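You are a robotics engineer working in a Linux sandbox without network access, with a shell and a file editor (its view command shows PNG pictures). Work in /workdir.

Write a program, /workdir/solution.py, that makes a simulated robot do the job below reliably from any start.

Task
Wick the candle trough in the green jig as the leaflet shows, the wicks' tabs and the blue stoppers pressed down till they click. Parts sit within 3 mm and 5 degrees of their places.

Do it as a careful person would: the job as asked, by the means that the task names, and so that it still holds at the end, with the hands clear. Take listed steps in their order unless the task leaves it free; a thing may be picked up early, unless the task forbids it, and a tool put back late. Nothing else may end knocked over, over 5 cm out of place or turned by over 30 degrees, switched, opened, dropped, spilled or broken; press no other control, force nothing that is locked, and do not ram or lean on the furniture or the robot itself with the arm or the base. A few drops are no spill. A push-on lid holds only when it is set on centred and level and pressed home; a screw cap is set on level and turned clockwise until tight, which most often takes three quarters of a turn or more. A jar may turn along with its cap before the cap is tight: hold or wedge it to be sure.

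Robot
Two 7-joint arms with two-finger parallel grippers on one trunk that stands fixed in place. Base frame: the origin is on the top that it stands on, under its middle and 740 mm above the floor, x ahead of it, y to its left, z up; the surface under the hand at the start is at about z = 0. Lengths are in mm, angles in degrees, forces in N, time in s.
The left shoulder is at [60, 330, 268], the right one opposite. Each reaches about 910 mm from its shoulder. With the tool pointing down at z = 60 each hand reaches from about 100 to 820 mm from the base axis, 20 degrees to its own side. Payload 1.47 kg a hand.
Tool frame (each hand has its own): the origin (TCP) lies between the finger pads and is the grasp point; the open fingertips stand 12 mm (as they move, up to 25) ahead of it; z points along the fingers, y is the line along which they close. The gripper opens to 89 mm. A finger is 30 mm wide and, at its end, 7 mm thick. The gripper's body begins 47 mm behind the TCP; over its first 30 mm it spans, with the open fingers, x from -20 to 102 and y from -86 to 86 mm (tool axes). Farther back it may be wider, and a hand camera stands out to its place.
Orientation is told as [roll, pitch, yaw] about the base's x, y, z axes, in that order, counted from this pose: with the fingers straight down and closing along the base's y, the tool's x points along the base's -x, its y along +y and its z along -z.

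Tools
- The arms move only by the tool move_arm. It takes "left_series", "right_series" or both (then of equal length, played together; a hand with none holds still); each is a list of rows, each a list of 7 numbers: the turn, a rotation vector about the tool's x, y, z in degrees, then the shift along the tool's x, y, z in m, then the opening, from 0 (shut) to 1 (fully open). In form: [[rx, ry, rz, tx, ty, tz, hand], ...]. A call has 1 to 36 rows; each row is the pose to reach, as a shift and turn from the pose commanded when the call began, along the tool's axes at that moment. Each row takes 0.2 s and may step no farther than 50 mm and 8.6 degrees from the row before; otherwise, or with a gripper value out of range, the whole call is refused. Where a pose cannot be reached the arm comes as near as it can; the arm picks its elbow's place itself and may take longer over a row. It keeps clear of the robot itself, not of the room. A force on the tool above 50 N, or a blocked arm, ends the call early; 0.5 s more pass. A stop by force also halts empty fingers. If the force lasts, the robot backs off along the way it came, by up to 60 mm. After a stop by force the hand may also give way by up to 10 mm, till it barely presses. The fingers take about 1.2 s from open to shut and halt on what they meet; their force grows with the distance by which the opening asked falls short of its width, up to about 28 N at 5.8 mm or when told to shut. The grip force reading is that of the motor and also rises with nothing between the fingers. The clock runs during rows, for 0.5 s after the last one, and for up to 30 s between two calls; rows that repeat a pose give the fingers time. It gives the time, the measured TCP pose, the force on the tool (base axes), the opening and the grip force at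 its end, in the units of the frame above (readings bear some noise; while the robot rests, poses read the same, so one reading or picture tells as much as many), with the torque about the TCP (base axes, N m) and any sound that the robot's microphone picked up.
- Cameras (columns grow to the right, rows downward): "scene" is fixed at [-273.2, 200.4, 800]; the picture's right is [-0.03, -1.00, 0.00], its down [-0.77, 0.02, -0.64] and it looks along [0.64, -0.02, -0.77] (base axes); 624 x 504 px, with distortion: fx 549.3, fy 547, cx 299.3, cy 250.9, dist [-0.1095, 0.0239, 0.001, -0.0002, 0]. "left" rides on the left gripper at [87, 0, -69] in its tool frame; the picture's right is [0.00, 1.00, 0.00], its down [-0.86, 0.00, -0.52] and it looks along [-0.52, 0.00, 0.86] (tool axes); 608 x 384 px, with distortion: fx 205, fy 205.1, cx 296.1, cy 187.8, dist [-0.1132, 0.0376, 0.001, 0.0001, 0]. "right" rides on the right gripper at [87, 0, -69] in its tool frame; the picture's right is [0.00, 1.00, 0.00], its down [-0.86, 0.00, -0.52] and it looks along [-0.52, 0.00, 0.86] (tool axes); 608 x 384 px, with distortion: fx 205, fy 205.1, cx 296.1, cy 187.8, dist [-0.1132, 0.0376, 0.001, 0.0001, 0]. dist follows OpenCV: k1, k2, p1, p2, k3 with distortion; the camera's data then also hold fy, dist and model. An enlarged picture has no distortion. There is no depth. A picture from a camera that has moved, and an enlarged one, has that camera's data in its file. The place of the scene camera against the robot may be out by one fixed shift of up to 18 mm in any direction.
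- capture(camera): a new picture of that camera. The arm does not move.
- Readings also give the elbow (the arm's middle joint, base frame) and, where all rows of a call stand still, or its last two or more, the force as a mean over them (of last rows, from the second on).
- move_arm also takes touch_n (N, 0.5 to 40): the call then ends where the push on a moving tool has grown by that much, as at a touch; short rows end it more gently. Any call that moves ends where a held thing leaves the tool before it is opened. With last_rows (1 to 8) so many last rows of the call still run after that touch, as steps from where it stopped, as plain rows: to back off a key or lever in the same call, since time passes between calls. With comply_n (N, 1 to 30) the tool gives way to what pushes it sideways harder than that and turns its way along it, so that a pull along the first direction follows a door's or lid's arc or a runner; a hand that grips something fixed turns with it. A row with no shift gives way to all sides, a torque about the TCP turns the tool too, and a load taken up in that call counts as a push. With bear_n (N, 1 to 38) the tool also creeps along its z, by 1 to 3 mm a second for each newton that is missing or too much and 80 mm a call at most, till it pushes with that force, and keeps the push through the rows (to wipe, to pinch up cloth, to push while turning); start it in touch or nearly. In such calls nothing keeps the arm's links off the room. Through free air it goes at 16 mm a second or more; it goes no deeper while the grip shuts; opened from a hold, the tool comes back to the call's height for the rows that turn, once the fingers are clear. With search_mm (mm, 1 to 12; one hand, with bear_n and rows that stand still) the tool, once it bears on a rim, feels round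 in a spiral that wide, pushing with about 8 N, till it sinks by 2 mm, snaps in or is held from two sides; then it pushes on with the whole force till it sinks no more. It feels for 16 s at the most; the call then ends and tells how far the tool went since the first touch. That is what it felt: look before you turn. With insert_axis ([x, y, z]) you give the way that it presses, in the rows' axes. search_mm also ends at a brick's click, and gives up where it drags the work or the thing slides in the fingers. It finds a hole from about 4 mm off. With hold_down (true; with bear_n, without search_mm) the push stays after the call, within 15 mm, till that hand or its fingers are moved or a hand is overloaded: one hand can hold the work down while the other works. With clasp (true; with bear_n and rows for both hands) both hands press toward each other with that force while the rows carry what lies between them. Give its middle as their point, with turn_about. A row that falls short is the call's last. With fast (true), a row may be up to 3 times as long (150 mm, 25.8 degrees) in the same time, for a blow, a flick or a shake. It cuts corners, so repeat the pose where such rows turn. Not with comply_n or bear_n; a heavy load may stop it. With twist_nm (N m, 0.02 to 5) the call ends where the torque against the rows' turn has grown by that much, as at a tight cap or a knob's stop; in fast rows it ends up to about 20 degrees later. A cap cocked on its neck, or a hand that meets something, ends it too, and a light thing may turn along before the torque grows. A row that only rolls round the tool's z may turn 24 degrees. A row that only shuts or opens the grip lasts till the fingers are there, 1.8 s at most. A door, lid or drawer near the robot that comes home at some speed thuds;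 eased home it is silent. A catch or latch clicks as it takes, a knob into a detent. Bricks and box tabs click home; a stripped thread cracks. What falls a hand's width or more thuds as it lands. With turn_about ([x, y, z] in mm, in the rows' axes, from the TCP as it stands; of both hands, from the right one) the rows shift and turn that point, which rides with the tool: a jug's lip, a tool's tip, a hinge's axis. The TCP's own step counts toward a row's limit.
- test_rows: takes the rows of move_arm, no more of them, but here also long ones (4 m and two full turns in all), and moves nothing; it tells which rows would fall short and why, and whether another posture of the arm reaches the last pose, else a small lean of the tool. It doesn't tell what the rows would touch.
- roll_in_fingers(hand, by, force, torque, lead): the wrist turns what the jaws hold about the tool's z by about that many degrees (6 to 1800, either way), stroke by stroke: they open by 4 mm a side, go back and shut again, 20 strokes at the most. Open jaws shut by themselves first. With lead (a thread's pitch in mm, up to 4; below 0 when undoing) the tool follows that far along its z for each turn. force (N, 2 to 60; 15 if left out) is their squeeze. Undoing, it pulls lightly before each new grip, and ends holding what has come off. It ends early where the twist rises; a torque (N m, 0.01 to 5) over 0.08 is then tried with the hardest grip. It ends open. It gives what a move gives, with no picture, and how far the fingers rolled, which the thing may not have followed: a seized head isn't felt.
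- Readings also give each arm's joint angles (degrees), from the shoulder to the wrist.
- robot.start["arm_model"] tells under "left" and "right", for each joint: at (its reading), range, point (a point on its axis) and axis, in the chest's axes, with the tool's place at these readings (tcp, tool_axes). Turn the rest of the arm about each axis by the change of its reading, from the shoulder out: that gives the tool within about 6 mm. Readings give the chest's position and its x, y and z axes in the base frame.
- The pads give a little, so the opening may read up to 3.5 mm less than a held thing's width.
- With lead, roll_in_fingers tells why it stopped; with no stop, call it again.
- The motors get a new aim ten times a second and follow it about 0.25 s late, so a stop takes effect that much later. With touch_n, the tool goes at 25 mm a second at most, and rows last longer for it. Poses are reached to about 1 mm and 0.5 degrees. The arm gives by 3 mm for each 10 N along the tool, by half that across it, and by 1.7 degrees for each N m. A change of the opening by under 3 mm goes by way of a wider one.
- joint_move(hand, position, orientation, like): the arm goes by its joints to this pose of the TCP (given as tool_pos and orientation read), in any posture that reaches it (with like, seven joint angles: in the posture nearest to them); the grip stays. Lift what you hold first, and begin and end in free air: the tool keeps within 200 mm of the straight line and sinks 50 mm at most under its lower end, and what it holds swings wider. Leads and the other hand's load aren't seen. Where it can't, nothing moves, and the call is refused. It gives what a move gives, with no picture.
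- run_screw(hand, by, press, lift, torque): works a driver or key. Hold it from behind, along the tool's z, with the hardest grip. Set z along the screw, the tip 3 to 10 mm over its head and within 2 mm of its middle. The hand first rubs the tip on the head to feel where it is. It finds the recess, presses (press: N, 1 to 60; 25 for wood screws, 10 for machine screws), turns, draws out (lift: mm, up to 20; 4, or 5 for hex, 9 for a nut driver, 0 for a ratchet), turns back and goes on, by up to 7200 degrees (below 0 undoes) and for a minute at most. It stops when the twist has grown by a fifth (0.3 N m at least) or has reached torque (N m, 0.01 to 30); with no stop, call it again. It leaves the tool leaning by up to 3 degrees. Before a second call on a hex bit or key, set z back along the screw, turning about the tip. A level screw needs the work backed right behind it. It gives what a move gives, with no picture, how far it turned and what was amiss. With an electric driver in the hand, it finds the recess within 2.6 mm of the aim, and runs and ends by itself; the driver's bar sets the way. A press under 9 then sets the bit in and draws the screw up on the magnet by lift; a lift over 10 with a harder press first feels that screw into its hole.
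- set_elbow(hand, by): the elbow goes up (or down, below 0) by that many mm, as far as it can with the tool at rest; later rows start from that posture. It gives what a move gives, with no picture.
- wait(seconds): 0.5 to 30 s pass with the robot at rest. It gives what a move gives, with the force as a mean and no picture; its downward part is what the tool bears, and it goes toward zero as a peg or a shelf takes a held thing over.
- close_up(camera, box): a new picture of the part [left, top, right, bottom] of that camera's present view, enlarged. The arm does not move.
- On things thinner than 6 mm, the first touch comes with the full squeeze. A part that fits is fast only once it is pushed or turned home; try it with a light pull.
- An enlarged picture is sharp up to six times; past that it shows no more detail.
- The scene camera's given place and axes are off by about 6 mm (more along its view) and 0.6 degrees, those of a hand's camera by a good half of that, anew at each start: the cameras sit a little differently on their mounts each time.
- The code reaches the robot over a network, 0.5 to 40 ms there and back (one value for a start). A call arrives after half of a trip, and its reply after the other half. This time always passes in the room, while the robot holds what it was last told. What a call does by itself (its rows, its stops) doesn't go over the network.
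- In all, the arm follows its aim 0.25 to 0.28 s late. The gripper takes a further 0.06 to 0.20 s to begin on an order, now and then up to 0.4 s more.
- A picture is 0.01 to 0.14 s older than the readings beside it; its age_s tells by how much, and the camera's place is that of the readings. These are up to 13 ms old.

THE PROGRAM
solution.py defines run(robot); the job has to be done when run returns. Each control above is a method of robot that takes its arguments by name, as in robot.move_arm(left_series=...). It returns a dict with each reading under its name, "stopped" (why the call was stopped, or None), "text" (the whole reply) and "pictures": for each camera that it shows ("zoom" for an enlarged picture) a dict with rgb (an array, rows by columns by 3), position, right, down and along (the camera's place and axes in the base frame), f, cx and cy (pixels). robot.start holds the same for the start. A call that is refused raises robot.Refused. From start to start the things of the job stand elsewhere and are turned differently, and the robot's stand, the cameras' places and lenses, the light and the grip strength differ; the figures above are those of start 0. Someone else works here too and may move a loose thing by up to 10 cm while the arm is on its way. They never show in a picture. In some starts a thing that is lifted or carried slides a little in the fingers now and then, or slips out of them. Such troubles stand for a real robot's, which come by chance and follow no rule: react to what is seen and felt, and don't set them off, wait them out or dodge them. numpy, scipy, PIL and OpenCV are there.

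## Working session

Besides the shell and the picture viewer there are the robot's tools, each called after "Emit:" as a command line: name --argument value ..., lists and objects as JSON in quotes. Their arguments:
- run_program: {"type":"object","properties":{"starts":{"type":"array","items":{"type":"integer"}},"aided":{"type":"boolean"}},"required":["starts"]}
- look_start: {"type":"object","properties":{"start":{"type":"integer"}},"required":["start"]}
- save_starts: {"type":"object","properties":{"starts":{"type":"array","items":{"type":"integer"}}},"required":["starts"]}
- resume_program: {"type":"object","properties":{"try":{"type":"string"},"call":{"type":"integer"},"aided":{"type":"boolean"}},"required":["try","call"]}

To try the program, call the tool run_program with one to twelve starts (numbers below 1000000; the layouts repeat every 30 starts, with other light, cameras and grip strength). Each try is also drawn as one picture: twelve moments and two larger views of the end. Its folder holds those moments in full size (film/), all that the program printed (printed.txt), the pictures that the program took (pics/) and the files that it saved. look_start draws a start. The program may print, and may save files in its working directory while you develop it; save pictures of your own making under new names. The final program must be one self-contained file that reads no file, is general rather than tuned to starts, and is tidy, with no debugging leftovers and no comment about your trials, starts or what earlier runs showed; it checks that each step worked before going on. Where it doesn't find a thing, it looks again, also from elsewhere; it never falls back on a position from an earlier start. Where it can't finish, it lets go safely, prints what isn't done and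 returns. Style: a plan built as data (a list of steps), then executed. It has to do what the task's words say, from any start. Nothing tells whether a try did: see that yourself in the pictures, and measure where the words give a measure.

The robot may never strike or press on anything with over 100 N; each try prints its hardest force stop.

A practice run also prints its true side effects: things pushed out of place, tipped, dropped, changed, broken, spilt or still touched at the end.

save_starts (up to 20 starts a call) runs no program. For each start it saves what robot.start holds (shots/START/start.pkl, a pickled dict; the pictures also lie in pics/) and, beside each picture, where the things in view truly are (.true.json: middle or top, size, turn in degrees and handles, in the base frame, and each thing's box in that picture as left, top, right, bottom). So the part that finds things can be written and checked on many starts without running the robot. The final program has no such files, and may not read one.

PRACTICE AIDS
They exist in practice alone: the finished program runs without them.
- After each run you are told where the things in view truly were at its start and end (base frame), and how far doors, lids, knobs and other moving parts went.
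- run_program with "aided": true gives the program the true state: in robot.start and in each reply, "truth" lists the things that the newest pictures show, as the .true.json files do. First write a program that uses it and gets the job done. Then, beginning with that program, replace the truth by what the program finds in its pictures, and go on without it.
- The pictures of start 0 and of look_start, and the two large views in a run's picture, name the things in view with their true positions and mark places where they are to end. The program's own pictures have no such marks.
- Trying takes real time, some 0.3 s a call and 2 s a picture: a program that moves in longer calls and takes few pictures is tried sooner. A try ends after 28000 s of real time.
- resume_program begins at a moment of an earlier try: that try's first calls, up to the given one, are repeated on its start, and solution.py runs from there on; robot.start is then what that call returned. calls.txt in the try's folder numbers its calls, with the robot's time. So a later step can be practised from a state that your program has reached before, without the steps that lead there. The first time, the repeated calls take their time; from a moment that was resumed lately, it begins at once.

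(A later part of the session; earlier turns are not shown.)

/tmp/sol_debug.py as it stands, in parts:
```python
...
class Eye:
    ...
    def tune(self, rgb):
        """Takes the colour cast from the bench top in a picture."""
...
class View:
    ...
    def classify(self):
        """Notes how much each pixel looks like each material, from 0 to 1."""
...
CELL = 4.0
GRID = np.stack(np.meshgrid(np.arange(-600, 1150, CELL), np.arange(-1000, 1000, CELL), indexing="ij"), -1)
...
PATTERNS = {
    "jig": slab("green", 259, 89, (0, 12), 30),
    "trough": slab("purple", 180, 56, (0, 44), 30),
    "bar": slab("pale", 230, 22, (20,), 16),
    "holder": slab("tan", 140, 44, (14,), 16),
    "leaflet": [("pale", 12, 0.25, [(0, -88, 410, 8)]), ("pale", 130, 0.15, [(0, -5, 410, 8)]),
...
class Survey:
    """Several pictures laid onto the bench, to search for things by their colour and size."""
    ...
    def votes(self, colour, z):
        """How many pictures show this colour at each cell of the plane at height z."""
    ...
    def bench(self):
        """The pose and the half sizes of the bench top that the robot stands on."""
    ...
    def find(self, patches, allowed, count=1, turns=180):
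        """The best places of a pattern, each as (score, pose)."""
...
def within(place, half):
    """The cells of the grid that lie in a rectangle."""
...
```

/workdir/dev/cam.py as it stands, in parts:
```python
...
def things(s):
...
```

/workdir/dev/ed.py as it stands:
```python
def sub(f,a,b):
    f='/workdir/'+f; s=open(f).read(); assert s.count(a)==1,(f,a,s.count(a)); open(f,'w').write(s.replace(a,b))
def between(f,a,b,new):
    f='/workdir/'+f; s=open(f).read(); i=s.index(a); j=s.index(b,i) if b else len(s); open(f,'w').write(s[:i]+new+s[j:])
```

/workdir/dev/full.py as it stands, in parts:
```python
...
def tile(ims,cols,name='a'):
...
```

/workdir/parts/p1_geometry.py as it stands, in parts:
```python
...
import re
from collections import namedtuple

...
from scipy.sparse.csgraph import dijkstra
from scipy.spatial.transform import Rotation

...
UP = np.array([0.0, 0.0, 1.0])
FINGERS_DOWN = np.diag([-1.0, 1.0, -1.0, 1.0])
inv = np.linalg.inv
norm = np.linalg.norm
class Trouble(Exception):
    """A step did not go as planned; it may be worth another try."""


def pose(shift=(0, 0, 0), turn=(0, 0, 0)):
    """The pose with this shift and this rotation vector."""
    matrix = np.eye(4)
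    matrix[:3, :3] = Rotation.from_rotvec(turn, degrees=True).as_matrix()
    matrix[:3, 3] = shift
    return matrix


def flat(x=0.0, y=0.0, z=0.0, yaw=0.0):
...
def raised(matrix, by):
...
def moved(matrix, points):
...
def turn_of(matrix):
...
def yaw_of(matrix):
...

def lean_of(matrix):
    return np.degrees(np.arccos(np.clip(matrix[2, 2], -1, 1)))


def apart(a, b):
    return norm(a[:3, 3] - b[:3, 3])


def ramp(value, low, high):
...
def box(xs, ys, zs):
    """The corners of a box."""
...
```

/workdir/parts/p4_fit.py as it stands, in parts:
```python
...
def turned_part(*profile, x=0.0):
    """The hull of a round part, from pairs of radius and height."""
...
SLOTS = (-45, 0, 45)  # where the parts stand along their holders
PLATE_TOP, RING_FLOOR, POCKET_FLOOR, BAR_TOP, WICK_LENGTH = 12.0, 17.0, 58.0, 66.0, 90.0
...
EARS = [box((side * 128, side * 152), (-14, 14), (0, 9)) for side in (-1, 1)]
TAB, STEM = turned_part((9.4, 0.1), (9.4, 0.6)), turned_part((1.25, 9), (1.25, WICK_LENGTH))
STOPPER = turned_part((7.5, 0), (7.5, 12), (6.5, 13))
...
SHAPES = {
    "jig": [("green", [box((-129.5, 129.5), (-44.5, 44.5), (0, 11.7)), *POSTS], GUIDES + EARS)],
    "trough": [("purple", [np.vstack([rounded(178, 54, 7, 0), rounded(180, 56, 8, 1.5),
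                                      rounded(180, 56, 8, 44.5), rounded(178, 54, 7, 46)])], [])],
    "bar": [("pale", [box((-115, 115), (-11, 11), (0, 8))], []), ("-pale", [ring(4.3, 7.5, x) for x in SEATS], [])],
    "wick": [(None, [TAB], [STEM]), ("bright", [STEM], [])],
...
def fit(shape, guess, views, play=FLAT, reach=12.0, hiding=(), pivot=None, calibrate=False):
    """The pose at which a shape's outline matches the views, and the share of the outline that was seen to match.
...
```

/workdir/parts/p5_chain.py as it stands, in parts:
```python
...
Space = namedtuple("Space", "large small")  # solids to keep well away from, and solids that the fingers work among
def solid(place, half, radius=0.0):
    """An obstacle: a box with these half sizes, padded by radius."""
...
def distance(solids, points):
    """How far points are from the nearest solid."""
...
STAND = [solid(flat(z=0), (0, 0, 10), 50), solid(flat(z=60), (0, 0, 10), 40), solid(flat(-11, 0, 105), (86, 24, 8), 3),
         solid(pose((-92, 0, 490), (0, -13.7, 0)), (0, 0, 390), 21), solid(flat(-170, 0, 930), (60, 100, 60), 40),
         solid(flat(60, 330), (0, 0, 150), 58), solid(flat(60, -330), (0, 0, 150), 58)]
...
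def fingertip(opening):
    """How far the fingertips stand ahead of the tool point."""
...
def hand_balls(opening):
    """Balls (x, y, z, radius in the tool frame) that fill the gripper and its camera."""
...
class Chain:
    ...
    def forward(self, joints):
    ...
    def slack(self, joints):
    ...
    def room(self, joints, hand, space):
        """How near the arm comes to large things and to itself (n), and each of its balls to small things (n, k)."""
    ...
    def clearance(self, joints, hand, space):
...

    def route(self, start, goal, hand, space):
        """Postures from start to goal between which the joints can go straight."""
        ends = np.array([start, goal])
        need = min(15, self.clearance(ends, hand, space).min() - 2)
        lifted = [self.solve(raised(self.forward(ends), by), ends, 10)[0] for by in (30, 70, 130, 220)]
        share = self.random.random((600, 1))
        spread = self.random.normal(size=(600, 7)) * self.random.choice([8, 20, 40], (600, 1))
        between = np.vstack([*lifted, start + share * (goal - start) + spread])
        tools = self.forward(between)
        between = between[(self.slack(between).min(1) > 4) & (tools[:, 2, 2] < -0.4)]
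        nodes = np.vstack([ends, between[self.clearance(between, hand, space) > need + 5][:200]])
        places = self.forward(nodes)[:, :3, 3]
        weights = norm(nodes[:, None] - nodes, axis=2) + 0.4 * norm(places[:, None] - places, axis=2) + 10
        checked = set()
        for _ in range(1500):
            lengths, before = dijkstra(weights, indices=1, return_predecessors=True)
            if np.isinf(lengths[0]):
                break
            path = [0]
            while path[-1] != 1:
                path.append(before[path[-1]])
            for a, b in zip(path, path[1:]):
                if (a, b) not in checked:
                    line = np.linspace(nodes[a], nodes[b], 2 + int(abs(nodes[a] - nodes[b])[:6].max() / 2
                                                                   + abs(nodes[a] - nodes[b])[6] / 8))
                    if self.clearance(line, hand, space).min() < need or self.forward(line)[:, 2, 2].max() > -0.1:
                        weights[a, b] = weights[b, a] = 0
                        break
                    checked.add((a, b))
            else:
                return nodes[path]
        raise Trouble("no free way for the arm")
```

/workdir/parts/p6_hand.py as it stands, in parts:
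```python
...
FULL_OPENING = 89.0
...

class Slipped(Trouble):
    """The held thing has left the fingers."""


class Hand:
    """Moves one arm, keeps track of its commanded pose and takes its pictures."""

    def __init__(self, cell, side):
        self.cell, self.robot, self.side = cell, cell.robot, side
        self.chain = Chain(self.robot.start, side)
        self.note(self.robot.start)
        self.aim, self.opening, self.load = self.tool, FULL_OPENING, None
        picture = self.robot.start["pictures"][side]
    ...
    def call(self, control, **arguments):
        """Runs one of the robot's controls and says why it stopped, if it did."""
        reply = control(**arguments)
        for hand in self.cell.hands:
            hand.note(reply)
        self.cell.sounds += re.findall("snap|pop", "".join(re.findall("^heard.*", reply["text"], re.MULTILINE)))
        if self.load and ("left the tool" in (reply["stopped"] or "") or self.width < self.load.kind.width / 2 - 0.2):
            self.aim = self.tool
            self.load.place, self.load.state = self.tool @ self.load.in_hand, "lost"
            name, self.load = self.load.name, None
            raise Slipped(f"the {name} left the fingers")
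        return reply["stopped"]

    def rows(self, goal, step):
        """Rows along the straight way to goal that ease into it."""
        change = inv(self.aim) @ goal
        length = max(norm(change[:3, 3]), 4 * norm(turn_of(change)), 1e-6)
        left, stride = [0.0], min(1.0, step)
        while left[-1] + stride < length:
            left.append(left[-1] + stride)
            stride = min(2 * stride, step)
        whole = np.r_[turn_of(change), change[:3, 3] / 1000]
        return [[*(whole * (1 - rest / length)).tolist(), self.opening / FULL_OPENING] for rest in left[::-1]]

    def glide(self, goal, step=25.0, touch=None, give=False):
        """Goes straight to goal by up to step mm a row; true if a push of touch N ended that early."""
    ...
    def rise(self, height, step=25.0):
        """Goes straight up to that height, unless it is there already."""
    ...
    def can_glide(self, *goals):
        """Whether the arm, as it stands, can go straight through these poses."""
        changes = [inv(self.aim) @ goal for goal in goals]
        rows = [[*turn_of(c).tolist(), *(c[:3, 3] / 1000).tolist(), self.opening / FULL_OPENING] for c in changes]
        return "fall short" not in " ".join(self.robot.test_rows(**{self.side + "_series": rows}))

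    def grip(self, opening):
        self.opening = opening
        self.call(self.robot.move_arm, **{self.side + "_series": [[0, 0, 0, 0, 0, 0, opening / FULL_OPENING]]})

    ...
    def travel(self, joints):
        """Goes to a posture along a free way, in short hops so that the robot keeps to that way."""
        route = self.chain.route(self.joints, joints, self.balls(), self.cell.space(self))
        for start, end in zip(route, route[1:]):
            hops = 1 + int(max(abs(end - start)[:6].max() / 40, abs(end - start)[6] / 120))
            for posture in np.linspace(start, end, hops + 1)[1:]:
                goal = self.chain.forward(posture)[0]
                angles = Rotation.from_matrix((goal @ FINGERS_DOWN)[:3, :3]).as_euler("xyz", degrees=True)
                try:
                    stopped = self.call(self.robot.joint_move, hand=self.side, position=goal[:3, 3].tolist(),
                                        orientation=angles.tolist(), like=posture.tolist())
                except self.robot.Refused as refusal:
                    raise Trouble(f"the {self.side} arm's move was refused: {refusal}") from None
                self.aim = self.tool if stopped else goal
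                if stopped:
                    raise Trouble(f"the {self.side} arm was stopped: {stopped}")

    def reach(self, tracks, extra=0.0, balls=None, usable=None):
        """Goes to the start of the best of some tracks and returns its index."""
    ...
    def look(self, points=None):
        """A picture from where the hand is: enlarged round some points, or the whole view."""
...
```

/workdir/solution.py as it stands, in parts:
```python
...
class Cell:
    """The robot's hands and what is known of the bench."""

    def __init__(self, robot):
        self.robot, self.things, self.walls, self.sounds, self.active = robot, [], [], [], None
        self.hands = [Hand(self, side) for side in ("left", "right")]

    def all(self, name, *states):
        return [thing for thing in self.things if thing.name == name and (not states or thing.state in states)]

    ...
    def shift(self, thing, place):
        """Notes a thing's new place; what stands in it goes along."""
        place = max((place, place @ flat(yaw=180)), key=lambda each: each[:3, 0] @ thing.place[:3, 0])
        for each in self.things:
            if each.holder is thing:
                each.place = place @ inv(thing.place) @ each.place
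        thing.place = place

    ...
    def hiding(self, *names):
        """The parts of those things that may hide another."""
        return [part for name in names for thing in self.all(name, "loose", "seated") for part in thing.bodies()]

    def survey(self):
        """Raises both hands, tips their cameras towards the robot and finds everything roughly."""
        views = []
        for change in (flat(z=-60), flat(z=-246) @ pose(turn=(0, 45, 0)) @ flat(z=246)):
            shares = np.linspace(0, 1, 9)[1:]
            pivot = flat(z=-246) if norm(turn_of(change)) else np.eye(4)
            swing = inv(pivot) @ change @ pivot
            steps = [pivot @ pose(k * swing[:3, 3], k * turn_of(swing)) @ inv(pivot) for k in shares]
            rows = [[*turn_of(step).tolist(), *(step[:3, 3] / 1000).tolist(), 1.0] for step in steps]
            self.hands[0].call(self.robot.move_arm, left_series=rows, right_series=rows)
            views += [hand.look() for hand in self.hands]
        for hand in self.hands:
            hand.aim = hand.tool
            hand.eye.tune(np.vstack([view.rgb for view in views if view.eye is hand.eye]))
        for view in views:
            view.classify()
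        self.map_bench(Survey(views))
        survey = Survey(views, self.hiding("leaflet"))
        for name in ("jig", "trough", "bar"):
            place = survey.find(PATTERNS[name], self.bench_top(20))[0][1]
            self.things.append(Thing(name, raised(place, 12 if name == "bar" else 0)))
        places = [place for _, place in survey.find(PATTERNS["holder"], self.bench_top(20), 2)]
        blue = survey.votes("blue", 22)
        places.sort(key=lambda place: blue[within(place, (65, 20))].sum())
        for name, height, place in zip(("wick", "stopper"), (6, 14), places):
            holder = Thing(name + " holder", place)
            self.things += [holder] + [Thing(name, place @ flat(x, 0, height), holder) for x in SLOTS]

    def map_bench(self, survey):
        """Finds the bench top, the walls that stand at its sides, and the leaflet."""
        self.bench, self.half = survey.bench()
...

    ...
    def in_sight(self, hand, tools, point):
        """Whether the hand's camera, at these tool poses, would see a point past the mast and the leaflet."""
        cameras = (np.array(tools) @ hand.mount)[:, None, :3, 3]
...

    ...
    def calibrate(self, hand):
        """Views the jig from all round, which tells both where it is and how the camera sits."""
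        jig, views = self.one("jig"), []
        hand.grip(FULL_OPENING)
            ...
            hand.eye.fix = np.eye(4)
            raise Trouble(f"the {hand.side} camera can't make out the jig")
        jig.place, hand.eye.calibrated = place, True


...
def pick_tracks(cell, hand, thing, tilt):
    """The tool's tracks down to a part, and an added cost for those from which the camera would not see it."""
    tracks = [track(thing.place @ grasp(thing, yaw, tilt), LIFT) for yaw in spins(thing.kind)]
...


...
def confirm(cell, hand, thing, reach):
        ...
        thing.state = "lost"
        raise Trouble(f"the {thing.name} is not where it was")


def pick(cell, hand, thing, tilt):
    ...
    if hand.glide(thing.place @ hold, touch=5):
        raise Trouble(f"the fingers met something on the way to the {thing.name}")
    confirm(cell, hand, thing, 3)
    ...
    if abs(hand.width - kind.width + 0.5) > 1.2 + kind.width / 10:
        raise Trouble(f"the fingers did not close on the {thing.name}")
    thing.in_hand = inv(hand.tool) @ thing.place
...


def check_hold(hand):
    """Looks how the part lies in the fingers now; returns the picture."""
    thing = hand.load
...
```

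```bash
cd /workdir && cp -r parts /tmp/parts_029 && cat > /tmp/e.py <<'E'
exec(open('/workdir/dev/ed.py').read())
sub('parts/p1_geometry.py','from collections import namedtuple','from collections import Counter, namedtuple')
sub('parts/p1_geometry.py','from scipy.spatial.transform','from scipy.spatial.distance import cdist\nfrom scipy.spatial.transform')
sub('parts/p1_geometry.py','''    """A step did not go as planned; it may be worth another try."""
''','''    """A step did not go as planned; it may be worth another try."""


class Slipped(Trouble):
    """The held thing has left the fingers."""


class Hopeless(Exception):
    """The job can't be finished."""
''')
sub('parts/p1_geometry.py','''def apart(a, b):''','''def pointing(point, axis):
    """The pose at a point whose z is along an axis and whose y is level."""
    yaw, lean = np.degrees([np.arctan2(axis[1], axis[0]), np.arccos(axis[2] / norm(axis))])
    return flat(*point, yaw) @ pose(turn=(0, lean, 0))


def apart(a, b):''')
sub('parts/p4_fit.py','turned_part((9.4, 0.1), (9.4, 0.6))','turned_part((9.55, 0), (9.55, 1))')
# route
sub('parts/p5_chain.py','''    def route(self, start, goal, hand, space):
        """Postures from start to goal between which the joints can go straight."""''','''    def route(self, start, goal, hand, space, most_tilt):
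        """Postures from start to goal between which the joints can go straight."""''')
sub('parts/p5_chain.py','''        tools = self.forward(between)
        between = between[(self.slack(between).min(1) > 4) & (tools[:, 2, 2] < -0.4)]
''','''        between = between[(self.slack(between).min(1) > 4) & (tilt_of(self.forward(between)) < most_tilt - 15)]
''')
sub('parts/p5_chain.py','''self.forward(line)[:, 2, 2].max() > -0.1:''','''tilt_of(self.forward(line)).max() > most_tilt:''')
sub('parts/p1_geometry.py','''def lean_of(matrix):
    return np.degrees(np.arccos(np.clip(matrix[2, 2], -1, 1)))
''','''def lean_of(matrix):
    return np.degrees(np.arccos(np.clip(matrix[..., 2, 2], -1, 1)))


def tilt_of(tool):
    """How far the fingers are from pointing straight down."""
    return 180 - lean_of(tool)
''')
sub('parts/p6_hand.py','''class Slipped(Trouble):
    """The held thing has left the fingers."""


''','')
sub('parts/p6_hand.py','''        reply = control(**arguments)
''','''        try:
            reply = control(**arguments)
        except self.robot.Refused as refusal:
            raise Trouble(f"a move of the {self.side} arm was refused: {refusal}") from None
''')
between('parts/p6_hand.py','''        route = self.chain.route(''','''                self.aim = self.tool if stopped''','''        route = self.chain.route(self.joints, joints, self.balls(), self.cell.space(self), 85 if self.load else 150)
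        for start, end in zip(route, route[1:]):
            hops = 1 + int(max(abs(end - start)[:6].max() / 40, abs(end - start)[6] / 120))
            for posture in np.linspace(start, end, hops + 1)[1:]:
                goal = self.chain.forward(posture)[0]
                angles = Rotation.from_matrix((goal @ FINGERS_DOWN)[:3, :3]).as_euler("xyz", degrees=True)
                stopped = self.call(self.robot.joint_move, hand=self.side, position=goal[:3, 3].tolist(),
                                    orientation=angles.tolist(), like=posture.tolist())
''')
E
python /tmp/e.py
cat > parts/p7_cell.py <<'E'


# ---------------------------------------------------------------- the things and where they are

# width: between the fingers; opening: to take it; release: to let it go; floor: height of the fingertips over its foot;
# turns: in how many steps it may be turned; pinches: where on its axis it may be taken when it has fallen over;
# balls: x, y, z, radius that fill it.
Kind = namedtuple("Kind", "width height opening release floor turns pinches balls")
KINDS = {
    "trough": Kind(56, 46, 84, 70, 14, 2, (), [(x, 0, 23, 34) for x in (-66, -33, 0, 33, 66)]),
    "wick": Kind(2.5, WICK_LENGTH, 24, 16, 66, 12, (35, 50, 65, 80), [(0, 0, 4, 10), (0, 0, 30, 4), (0, 0, 55, 4)]),
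    "bar": Kind(22, 8, 46, 30, -4, 2, (), [(x, 0, 4, 12) for x in np.linspace(-105, 105, 13)]),
    "stopper": Kind(15, 13, 34, 24, 2, 12, (6.5,), [(0, 0, 4, 10)]),
}


class Thing:
    """state is "loose", "fallen", "held", "lost" or "seated"; home is where it was last taken from."""

    def __init__(self, name, place, holder=None):
        self.name, self.place, self.home, self.holder = name, place, place, holder
        self.kind, self.shape = KINDS.get(name), SHAPES[name]
        self.state, self.in_hand, self.mishaps = "loose", None, 0

    def bodies(self):
        return bodies(self.name, self.place)

    def solids(self):
        parts = self.shape[0][1] + self.shape[0][2]
        return [solid(self.place @ pose((part.min(0) + part.max(0)) / 2), np.ptp(part, axis=0) / 2) for part in parts]

    def surroundings(self, margin):
        """The corners of a box round it."""
        points = np.vstack(self.shape[0][1] + self.shape[0][2])
        return moved(self.place, box(*zip(points.min(0) - (margin, margin, 0), points.max(0) + (margin, margin, 0))))


class Cell:
    """The robot's hands and what is known of the bench."""

    def __init__(self, robot):
        self.robot, self.things, self.walls, self.sounds = robot, [], [], []
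        self.hands = [Hand(self, side) for side in ("left", "right")]
        self.active = self.bench = self.half = self.bare = None

    def all(self, name, *states):
        return [thing for thing in self.things if thing.name == name and (not states or thing.state in states)]

    def one(self, name):
        return self.all(name)[0]

    def other(self, hand):
        return self.hands[hand is self.hands[0]]

    def shift(self, thing, place):
        """Notes a thing's new place; what stands in it goes along."""
        place = max((place, place @ flat(yaw=180)), key=lambda each: each[:3, 0] @ thing.place[:3, 0])
        for each in self.things:
            if each.holder is thing:
                each.place = place @ inv(thing.place) @ each.place
        thing.place = place

    def space(self, hand, alone=False):
        """The obstacles for a hand; if alone, the other arm is taken to have stepped aside as far as it can."""
        face, other = self.one("leaflet").place @ pose((0, -96, 0), (55, 0, 0)), self.other(hand)
        large = [*self.walls, solid(face @ flat(0, 162, -75), (215, 162, 75), 8)]
        if alone:
            large.append(solid(pose(other.chain.foot), (0, 0, 400), 75))
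        else:
            centres, radii = other.chain.balls(other.joints, hand_balls(other.width))
            large += [solid(pose(centre), (0, 0, 0), radius + 12) for centre, radius in zip(centres[0], radii)
                      if radius > 15]
        small = [solid(flat(z=-500), (3000, 3000, 500))]
        small += [part for thing in self.things if thing.state in ("loose", "seated") and thing.name != "leaflet"
                  for part in thing.solids()]
        return Space(large, small)

    def hiding(self, *names):
        """The parts of those things that may hide another."""
        return [part for name in names for thing in self.all(name, "loose", "seated") for part in thing.bodies()]

    def survey(self):
        """Raises both hands, tips their cameras towards the robot and finds everything roughly."""
        views, wrist = [], flat(z=-246)
        for shift, turn in (((0, 0, -60), (0, 0, 0)), ((0, 0, 0), (0, 45, 0))):
            steps = [wrist @ pose(k * np.array(shift), k * np.array(turn)) @ inv(wrist) for k in np.arange(1, 9) / 8]
            rows = [row(step, FULL_OPENING) for step in steps]
            self.hands[0].call(self.robot.move_arm, left_series=rows, right_series=rows)
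            views += [hand.look() for hand in self.hands]
        for hand in self.hands:
            hand.aim = hand.tool
            hand.eye.tune(np.vstack([view.rgb for view in views if view.eye is hand.eye]))
        for view in views:
            view.classify()
        self.map_bench(Survey(views))
        survey = Survey(views, self.hiding("leaflet"))
        self.bare = (survey.votes("wood", 0) > 0.6 * survey.votes(None, 0) + 0.1) & self.bench_top(0)
        for name in ("jig", "trough", "bar"):
            place = survey.find(PATTERNS[name], self.bench_top(20))[0][1]
            self.things.append(Thing(name, raised(place, 12 if name == "bar" else 0)))
        places = [place for _, place in survey.find(PATTERNS["holder"], self.bench_top(20), 2)]
        blue = survey.votes("blue", 22)
        places.sort(key=lambda place: blue[within(place, (65, 20))].sum())
        for name, height, place in zip(("wick", "stopper"), (6, 14), places):
            holder = Thing(name + " holder", place)
            self.things += [holder] + [Thing(name, place @ flat(x, 0, height), holder) for x in SLOTS]

    def map_bench(self, survey):
        """Finds the bench top, the walls that stand at its sides, and the leaflet."""
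        self.bench, self.half = survey.bench()
        wall, seen = survey.votes("wall", 0), survey.votes(None, 0)
        for turn, (ahead, across) in zip((0, 90, 180, 270), (self.half, self.half[::-1]) * 2):
            edge = self.bench @ flat(yaw=turn) @ flat(ahead)
            strip = within(edge @ flat(110), (80, across))
            if wall[strip].sum() >= 0.6 * seen[strip].sum():
                self.walls.append(solid(edge @ flat(500), (500, 3000, 3000)))
        place = survey.find(PATTERNS["leaflet"], self.bench_top(70), turns=360)[0][1]
        self.things.append(Thing("leaflet", place))

    def bench_top(self, margin):
        return within(self.bench, self.half - margin)

    def open_spots(self, near):
        """A few places on bare wood, the farther from walls and things the better, and not far from a point."""
        space = self.space(self.active, True)
        free = cv2.distanceTransform(self.bare.astype("u1"), cv2.DIST_L2, 3)[::5, ::5] * CELL
        points = np.dstack([GRID[::5, ::5], np.zeros(free.shape)])
        free = np.minimum(free, distance(space.small[1:], points))
        score = 4 * np.minimum(free, 70) + np.minimum(distance(space.large + STAND, points + 100 * UP), 200)
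        score = np.where(free > 25, score - 0.3 * norm(points - near, axis=2), -np.inf)
        spots = []
        while len(spots) < 4 and np.isfinite(score.max()):
            spots.append(points[np.unravel_index(score.argmax(), score.shape)])
            score[norm(points - spots[-1], axis=2) < 120] = -np.inf
        return spots

    def use(self, hand, postures=()):
        """Makes a hand the working one: the other arm steps aside for the bench and for these postures."""
        self.active = hand
        self.park(self.other(hand), postures)
        if not hand.eye.calibrated and self.one("jig").state != "lost":
            self.calibrate(hand)

    def park(self, hand, postures):
        """Draws an arm up and away from the work and from where the other arm is going, unless it is well away."""
        chain, balls = hand.chain, hand.balls()
        choices = chain.random.uniform((-165, -60, -20, 35, 0, 40, 0), (165, 20, 20, 140, 0, 110, 0), (800, 7))
        choices = np.vstack([hand.joints, choices + hand.joints * np.eye(7)[6]])
        centres, radii = chain.balls(choices, balls)
        centres, radii = centres[:, radii > 20], radii[radii > 20]

        def crowding(points, sizes, wanted):
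            gaps = (cdist(centres.reshape(-1, 3), points) - sizes).min(1).reshape(len(choices), -1) - radii
            return (np.maximum(0, 1 - gaps / wanted) ** 2).sum(1)

        work = [thing.place[:3, 3] + z * UP for thing in self.things for z in (150, 300, 450)
                if thing.name == "jig" or thing.kind and thing.state != "seated"]
        cost = 20 * crowding(work, 0, 300)
        if len(postures):
            theirs, sizes = self.other(hand).chain.balls(np.array(postures), balls)
            cost += 150 * crowding(theirs[:, sizes > 20].reshape(-1, 3), np.tile(sizes[sizes > 20], len(theirs)), 130)
        free = chain.clearance(choices, balls, self.space(hand))
        cost += 3 * np.maximum(0, 50 - free) + 0.15 * norm((centres - chain.foot)[..., :2], axis=2).max(1)
        cost += 0.1 * abs(choices - hand.joints).sum(1) + 0.05 * centres[..., 2].max(1)
        cost[1:] += np.where(free[1:] > 15, 25, np.inf)
        for index in np.argsort(cost)[:8]:
            try:
                return hand.travel(choices[index]) if index else None
            except Trouble:
                continue

    def in_sight(self, hand, tools, point):
        """Whether the hand's camera, at these tool poses, would see a point past the mast and the leaflet."""
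        cameras = (np.array(tools) @ hand.mount)[:, None, :3, 3]
        rays = point + np.linspace(0.15, 1, 20)[:, None] * (cameras - point)
        return distance(STAND + self.space(hand, True).large, rays).min(1) > 6

    def visit(self, hand, point, away, yaws, tilts):
        """Brings the camera to where it sees a point from that far away, clear of the fingers; false if it can't."""
        seen = hand.mount[:3, 3] + away * np.array([-0.26, 0, 0.966])
        tools = [flat(*point, yaw) @ pose(turn=(0, tilt, 0)) @ FINGERS_DOWN @ pose(-seen)
                 for yaw in yaws for tilt in tilts]
        tracks = [[tool] for tool, free in zip(tools, self.in_sight(hand, tools, point)) if free]
        try:
            return bool(tracks) and hand.reach(tracks) >= 0
        except Trouble:
            return False

    def calibrate(self, hand):
        """Views the jig from all round, which tells both where it is and how the camera sits."""
        jig, views = self.one("jig"), []
        hand.grip(FULL_OPENING)
        for count, yaw in enumerate(yaw_of(hand.aim @ FINGERS_DOWN) + np.arange(0, 360, 60)):
            away, tilts = (280, (15, 25)) if count % 2 else (205, (0, -10))
            point, near = jig.place[:3, 3] + 20 * UP, yaw + np.array([0, -20, 20])
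            if self.visit(hand, point, away, near, tilts) or self.visit(hand, point, away + 60, near, (0, 20, 40)):
                views.append(hand.look(jig.surroundings(10)))
        hiding = self.hiding("trough", "bar", "leaflet")
        place, match = fit(jig.shape, jig.place, views, reach=16, hiding=hiding, calibrate=True) if views else (0, 0)
        if len(views) < 3 or match < 0.5:
            hand.eye.fix = np.eye(4)
            jig.state = "loose" if self.other(hand).eye.calibrated else "lost"
            raise Trouble(f"the {hand.side} camera can't make out the jig")
        jig.place, hand.eye.calibrated = place, True
E
cat > /tmp/e.py <<'E'
exec(open('/workdir/dev/ed.py').read())
sub('parts/p6_hand.py','''class Hand:''','''def row(change, opening):
    return [*turn_of(change).tolist(), *(change[:3, 3] / 1000).tolist(), opening / FULL_OPENING]


class Hand:''')
sub('parts/p6_hand.py','''        whole = np.r_[turn_of(change), change[:3, 3] / 1000]
        return [[*(whole * (1 - rest / length)).tolist(), self.opening / FULL_OPENING] for rest in left[::-1]]
''','''        shares = 1 - np.array(left[::-1]) / length
        return [row(pose(share * change[:3, 3], share * turn_of(change)), self.opening) for share in shares]
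''')
sub('parts/p6_hand.py','''        changes = [inv(self.aim) @ goal for goal in goals]
        rows = [[*turn_of(c).tolist(), *(c[:3, 3] / 1000).tolist(), self.opening / FULL_OPENING] for c in changes]
''','''        rows = [row(inv(self.aim) @ goal, self.opening) for goal in goals]
''')
sub('parts/p6_hand.py','''[[0, 0, 0, 0, 0, 0, opening / FULL_OPENING]]''','''[row(np.eye(4), opening)]''')
E
python /tmp/e.py
cat > parts/p8_take.py <<'E'


# ---------------------------------------------------------------- taking a part

TILTS = (0, -15, 15, -30, 30)
LIFT = 115.0  # a part is taken from this far above
CLEAR = 128.0  # the height of a part's foot at which it passes over the wicks
STEADY = (2, 0.7, 0.15, 0.2, 0.3, 0.2)  # how well a held part's pose is known: along the pads, across them, up
SLIDING = (0.6, 0.7, 6, 0.3, 3, 0.3)  # and how it may sink and swing between the pads


def standing_holds(thing):
    """Costs and tool poses, in its own frame, for a part that stands; a tilted finger takes it nearer to its corner."""
    kind = thing.kind
    for tilt in TILTS:
        side = 1 if tilt >= 0 else -1
        corner = flat(side * 15 * (1 - abs(tilt) / 45) ** 1.5, 0, max(kind.floor, 2 - thing.place[2, 3]))
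        yield 0, corner @ pose(turn=(0, tilt, 0)) @ FINGERS_DOWN @ flat(side * 15, 0, -fingertip(kind.width))


def fallen_holds(thing, beneath):
    """The same for a part that has fallen over: the pads' lower corners go as far past its axis as there is room."""
    kind = thing.kind
    corners = box((-15, 0, 15), np.array([-7, 7]) + kind.opening / 2 * np.array([[-1], [1]]).repeat(2, 1).T.ravel()[:2], (1,))
    corners = box((-15, 0, 15), np.linspace(-1, 1, 7) * (kind.opening / 2 + 7), (0.5,))
    for along, turn, tilt in itertools.product(kind.pinches, (-90, 90), (0, -15, 15, -30, 30, -45, 45, -55, 55)):
        heading = yaw_of(thing.place @ flat(yaw=90)) + turn
        point = flat(*moved(thing.place, (0, 0, along)), heading) @ pose(turn=(0, tilt, 0)) @ FINGERS_DOWN
        for margin in (6, 4.5, 3.5, 2.5, 1.5):
            tips = point @ flat(np.sign(tilt) * (15 - margin), 0, margin)
            if distance(beneath, moved(tips, corners)).min() > 0.6:
                yield 100 / margin, inv(thing.place) @ tips @ flat(z=-fingertip(kind.width))
                break


def spun(place, turns):
    return [place @ flat(yaw=yaw) for yaw in np.linspace(0, 360, turns, endpoint=False)]


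def track(tool, height):
    """Three poses on the way straight down to a tool pose."""
    return [raised(tool, height), raised(tool, height / 2), tool]


def set_tracks(places, in_hand):
    return [track(place @ inv(in_hand), CLEAR - place[2, 3]) for place in places]


def pick_tracks(cell, hand, thing, hold):
    """The tool's tracks down to a part, and an added cost for those from which the camera would not see it."""
    places = spun(thing.place, thing.kind.turns if abs(thing.place[2, 2]) > 0.95 else 1)
    tracks = [track(place @ hold, LIFT) for place in places]
    return tracks, np.where(cell.in_sight(hand, [poses[0] for poses in tracks], thing.place[:3, 3] + 8 * UP), 0, 60)


def choose(cell, thing, places, barred):
    """The hand and the hold that suit both taking a part and bringing it to one of the places, with the postures."""
    kind, options, least, best = thing.kind, [], np.inf, None
    holds = fallen_holds(thing, cell.space(cell.active).small) if thing.state == "fallen" else standing_holds(thing)
    for (cost, hold), hand in itertools.product(holds, cell.hands):
        tilts = tilt_of(np.array([thing.place, places[0]]) @ hold)
        key = hand.side, *np.round(np.r_[hold[2, :3] * 10, hold[2, 3] / 8])
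        cost += barred[key] + 0.4 * tilts.sum() + tilts @ tilts / 100
        if tilts.max() < 63:
            options.append((cost + 12 * (hand is not cell.active) + 12 * (not hand.eye.calibrated), key, hand, hold))
    for cost, key, hand, hold in sorted(options, key=lambda option: option[0]):
        space, postures = cell.space(hand, alone=True), []
        for (tracks, extra), opening in ((pick_tracks(cell, hand, thing, hold), kind.opening),
                                         ((set_tracks(places, inv(hold)), 0), kind.release)):
            if cost < least:
                costs, joints = hand.chain.postures(np.array(tracks), hand_balls(opening), space, None)
                cost += (costs + extra).min()
                postures += list(joints[(costs + extra).argmin()])
        if cost < least:
            least, best = cost, (key, hand, hold, postures)
    return best


def measure(cell, thing, views, reach):
    """Updates the place of a part on the bench, and of its holder, from views; false if it is not there."""
    holder = thing.holder
    if holder and thing.name == "wick":
        place, match = fit(SHAPES["pockets"], holder.place, views, reach=reach, hiding=cell.hiding("wick"))
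        place = place @ inv(holder.place) @ thing.place
        match = min(match, fit(thing.shape, place, views, (1, 1, 0, 0, 0, 0), 2.5)[1])
    else:
        place, match = fit(thing.shape, thing.place, views, reach=reach, pivot=flat(*thing.place[:3, 3]))
    if match < 0.45 or apart(place, thing.place) > 1.5 * reach:
        return False
    if holder:
        cell.shift(holder, place @ inv(thing.place) @ holder.place)
    thing.place = place
    return True


def confirm(cell, hand, thing, reach):
    """Looks whether a part still is within reach (mm) of where it was."""
    view = hand.look(np.vstack([each.surroundings(reach) for each in (thing, thing.holder) if each]))
    if not measure(cell, thing, [view], reach):
        thing.state = "lost"
        raise Trouble(f"the {thing.name} is not where it was")


def pick(cell, hand, thing, hold):
    """Takes a part, looking at it all the way down, and lifts it."""
    kind = thing.kind
    hand.grip(kind.opening)
    tracks, extra = pick_tracks(cell, hand, thing, hold)
    thing.place = tracks[hand.reach(tracks, extra)][-1] @ inv(hold)
    confirm(cell, hand, thing, 16)
    hand.glide(raised(thing.place @ hold, kind.height - kind.floor + 12))
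    confirm(cell, hand, thing, 4)
    if hand.glide(thing.place @ hold, 4 if thing.state == "fallen" else 25, touch=5):
        if apart(hand.tool, thing.place @ hold) > 2:
            thing.state = "lost"
            raise Trouble(f"the fingers met something on the way to the {thing.name}")
        hand.glide(raised(hand.tool, 0.7))
    confirm(cell, hand, thing, 3)
    hand.grip(0)
    if abs(hand.width - kind.width + 0.5) > 1.2 + kind.width / 10:
        thing.state = "lost"
        raise Trouble(f"the fingers did not close on the {thing.name}")
    thing.in_hand = inv(hand.tool) @ thing.place
    thing.in_hand[1, 3] = 0
    hand.load, thing.state, thing.home, thing.holder = thing, "held", thing.place, None
    hand.glide(raised(hand.aim, 100))


def check_hold(hand):
    """Looks how the part lies in the fingers now; returns the picture."""
    thing = hand.load
    thing.place = hand.tool @ thing.in_hand
    view = hand.look(np.vstack([thing.surroundings(8), thing.place[:3, 3] - 30 * UP]))
    expected = hand.tool @ thing.in_hand
    pads = flat(*moved(hand.tool, (0, 0, 18)), yaw_of(hand.tool))
    place, match = fit(thing.shape, expected, [view], STEADY, 3, pivot=pads)
    if match < 0.75 or abs((inv(pads) @ (place - expected))[0, 3]) > 1.1:
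        slid, better = fit(thing.shape, expected, [view], SLIDING, 10, pivot=pads)
        place, match = (slid, better) if better > match - 0.05 else (place, match)
    if match < 0.4:
        raise Trouble(f"the {thing.name} has shifted in the fingers")
    thing.place, thing.in_hand = place, inv(hand.tool) @ place
    return view


def let_go(hand, state):
    thing, hand.load = hand.load, None
    thing.place, thing.state = hand.tool @ thing.in_hand, state
    hand.grip(thing.kind.release)


def put_down(hand, places):
    """Sets the held part down at the best of some places, which are given a little too high."""
    thing = hand.load
    tracks = set_tracks(places, thing.in_hand)
    hover, _, goal = tracks[hand.reach(tracks, balls=hand_balls(thing.kind.release))]
    if not hand.glide(goal, touch=4):
        hand.glide(raised(goal, -24), 1, touch=3)
    let_go(hand, "lost")
    hand.rise(hover[2, 3])
E
python - <<'E'
exec(open('/workdir/dev/ed.py').read())
sub('parts/p8_take.py','''    corners = box((-15, 0, 15), np.array([-7, 7]) + kind.opening / 2 * np.array([[-1], [1]]).repeat(2, 1).T.ravel()[:2], (1,))
''','')
E
```

```text
(no output)
```

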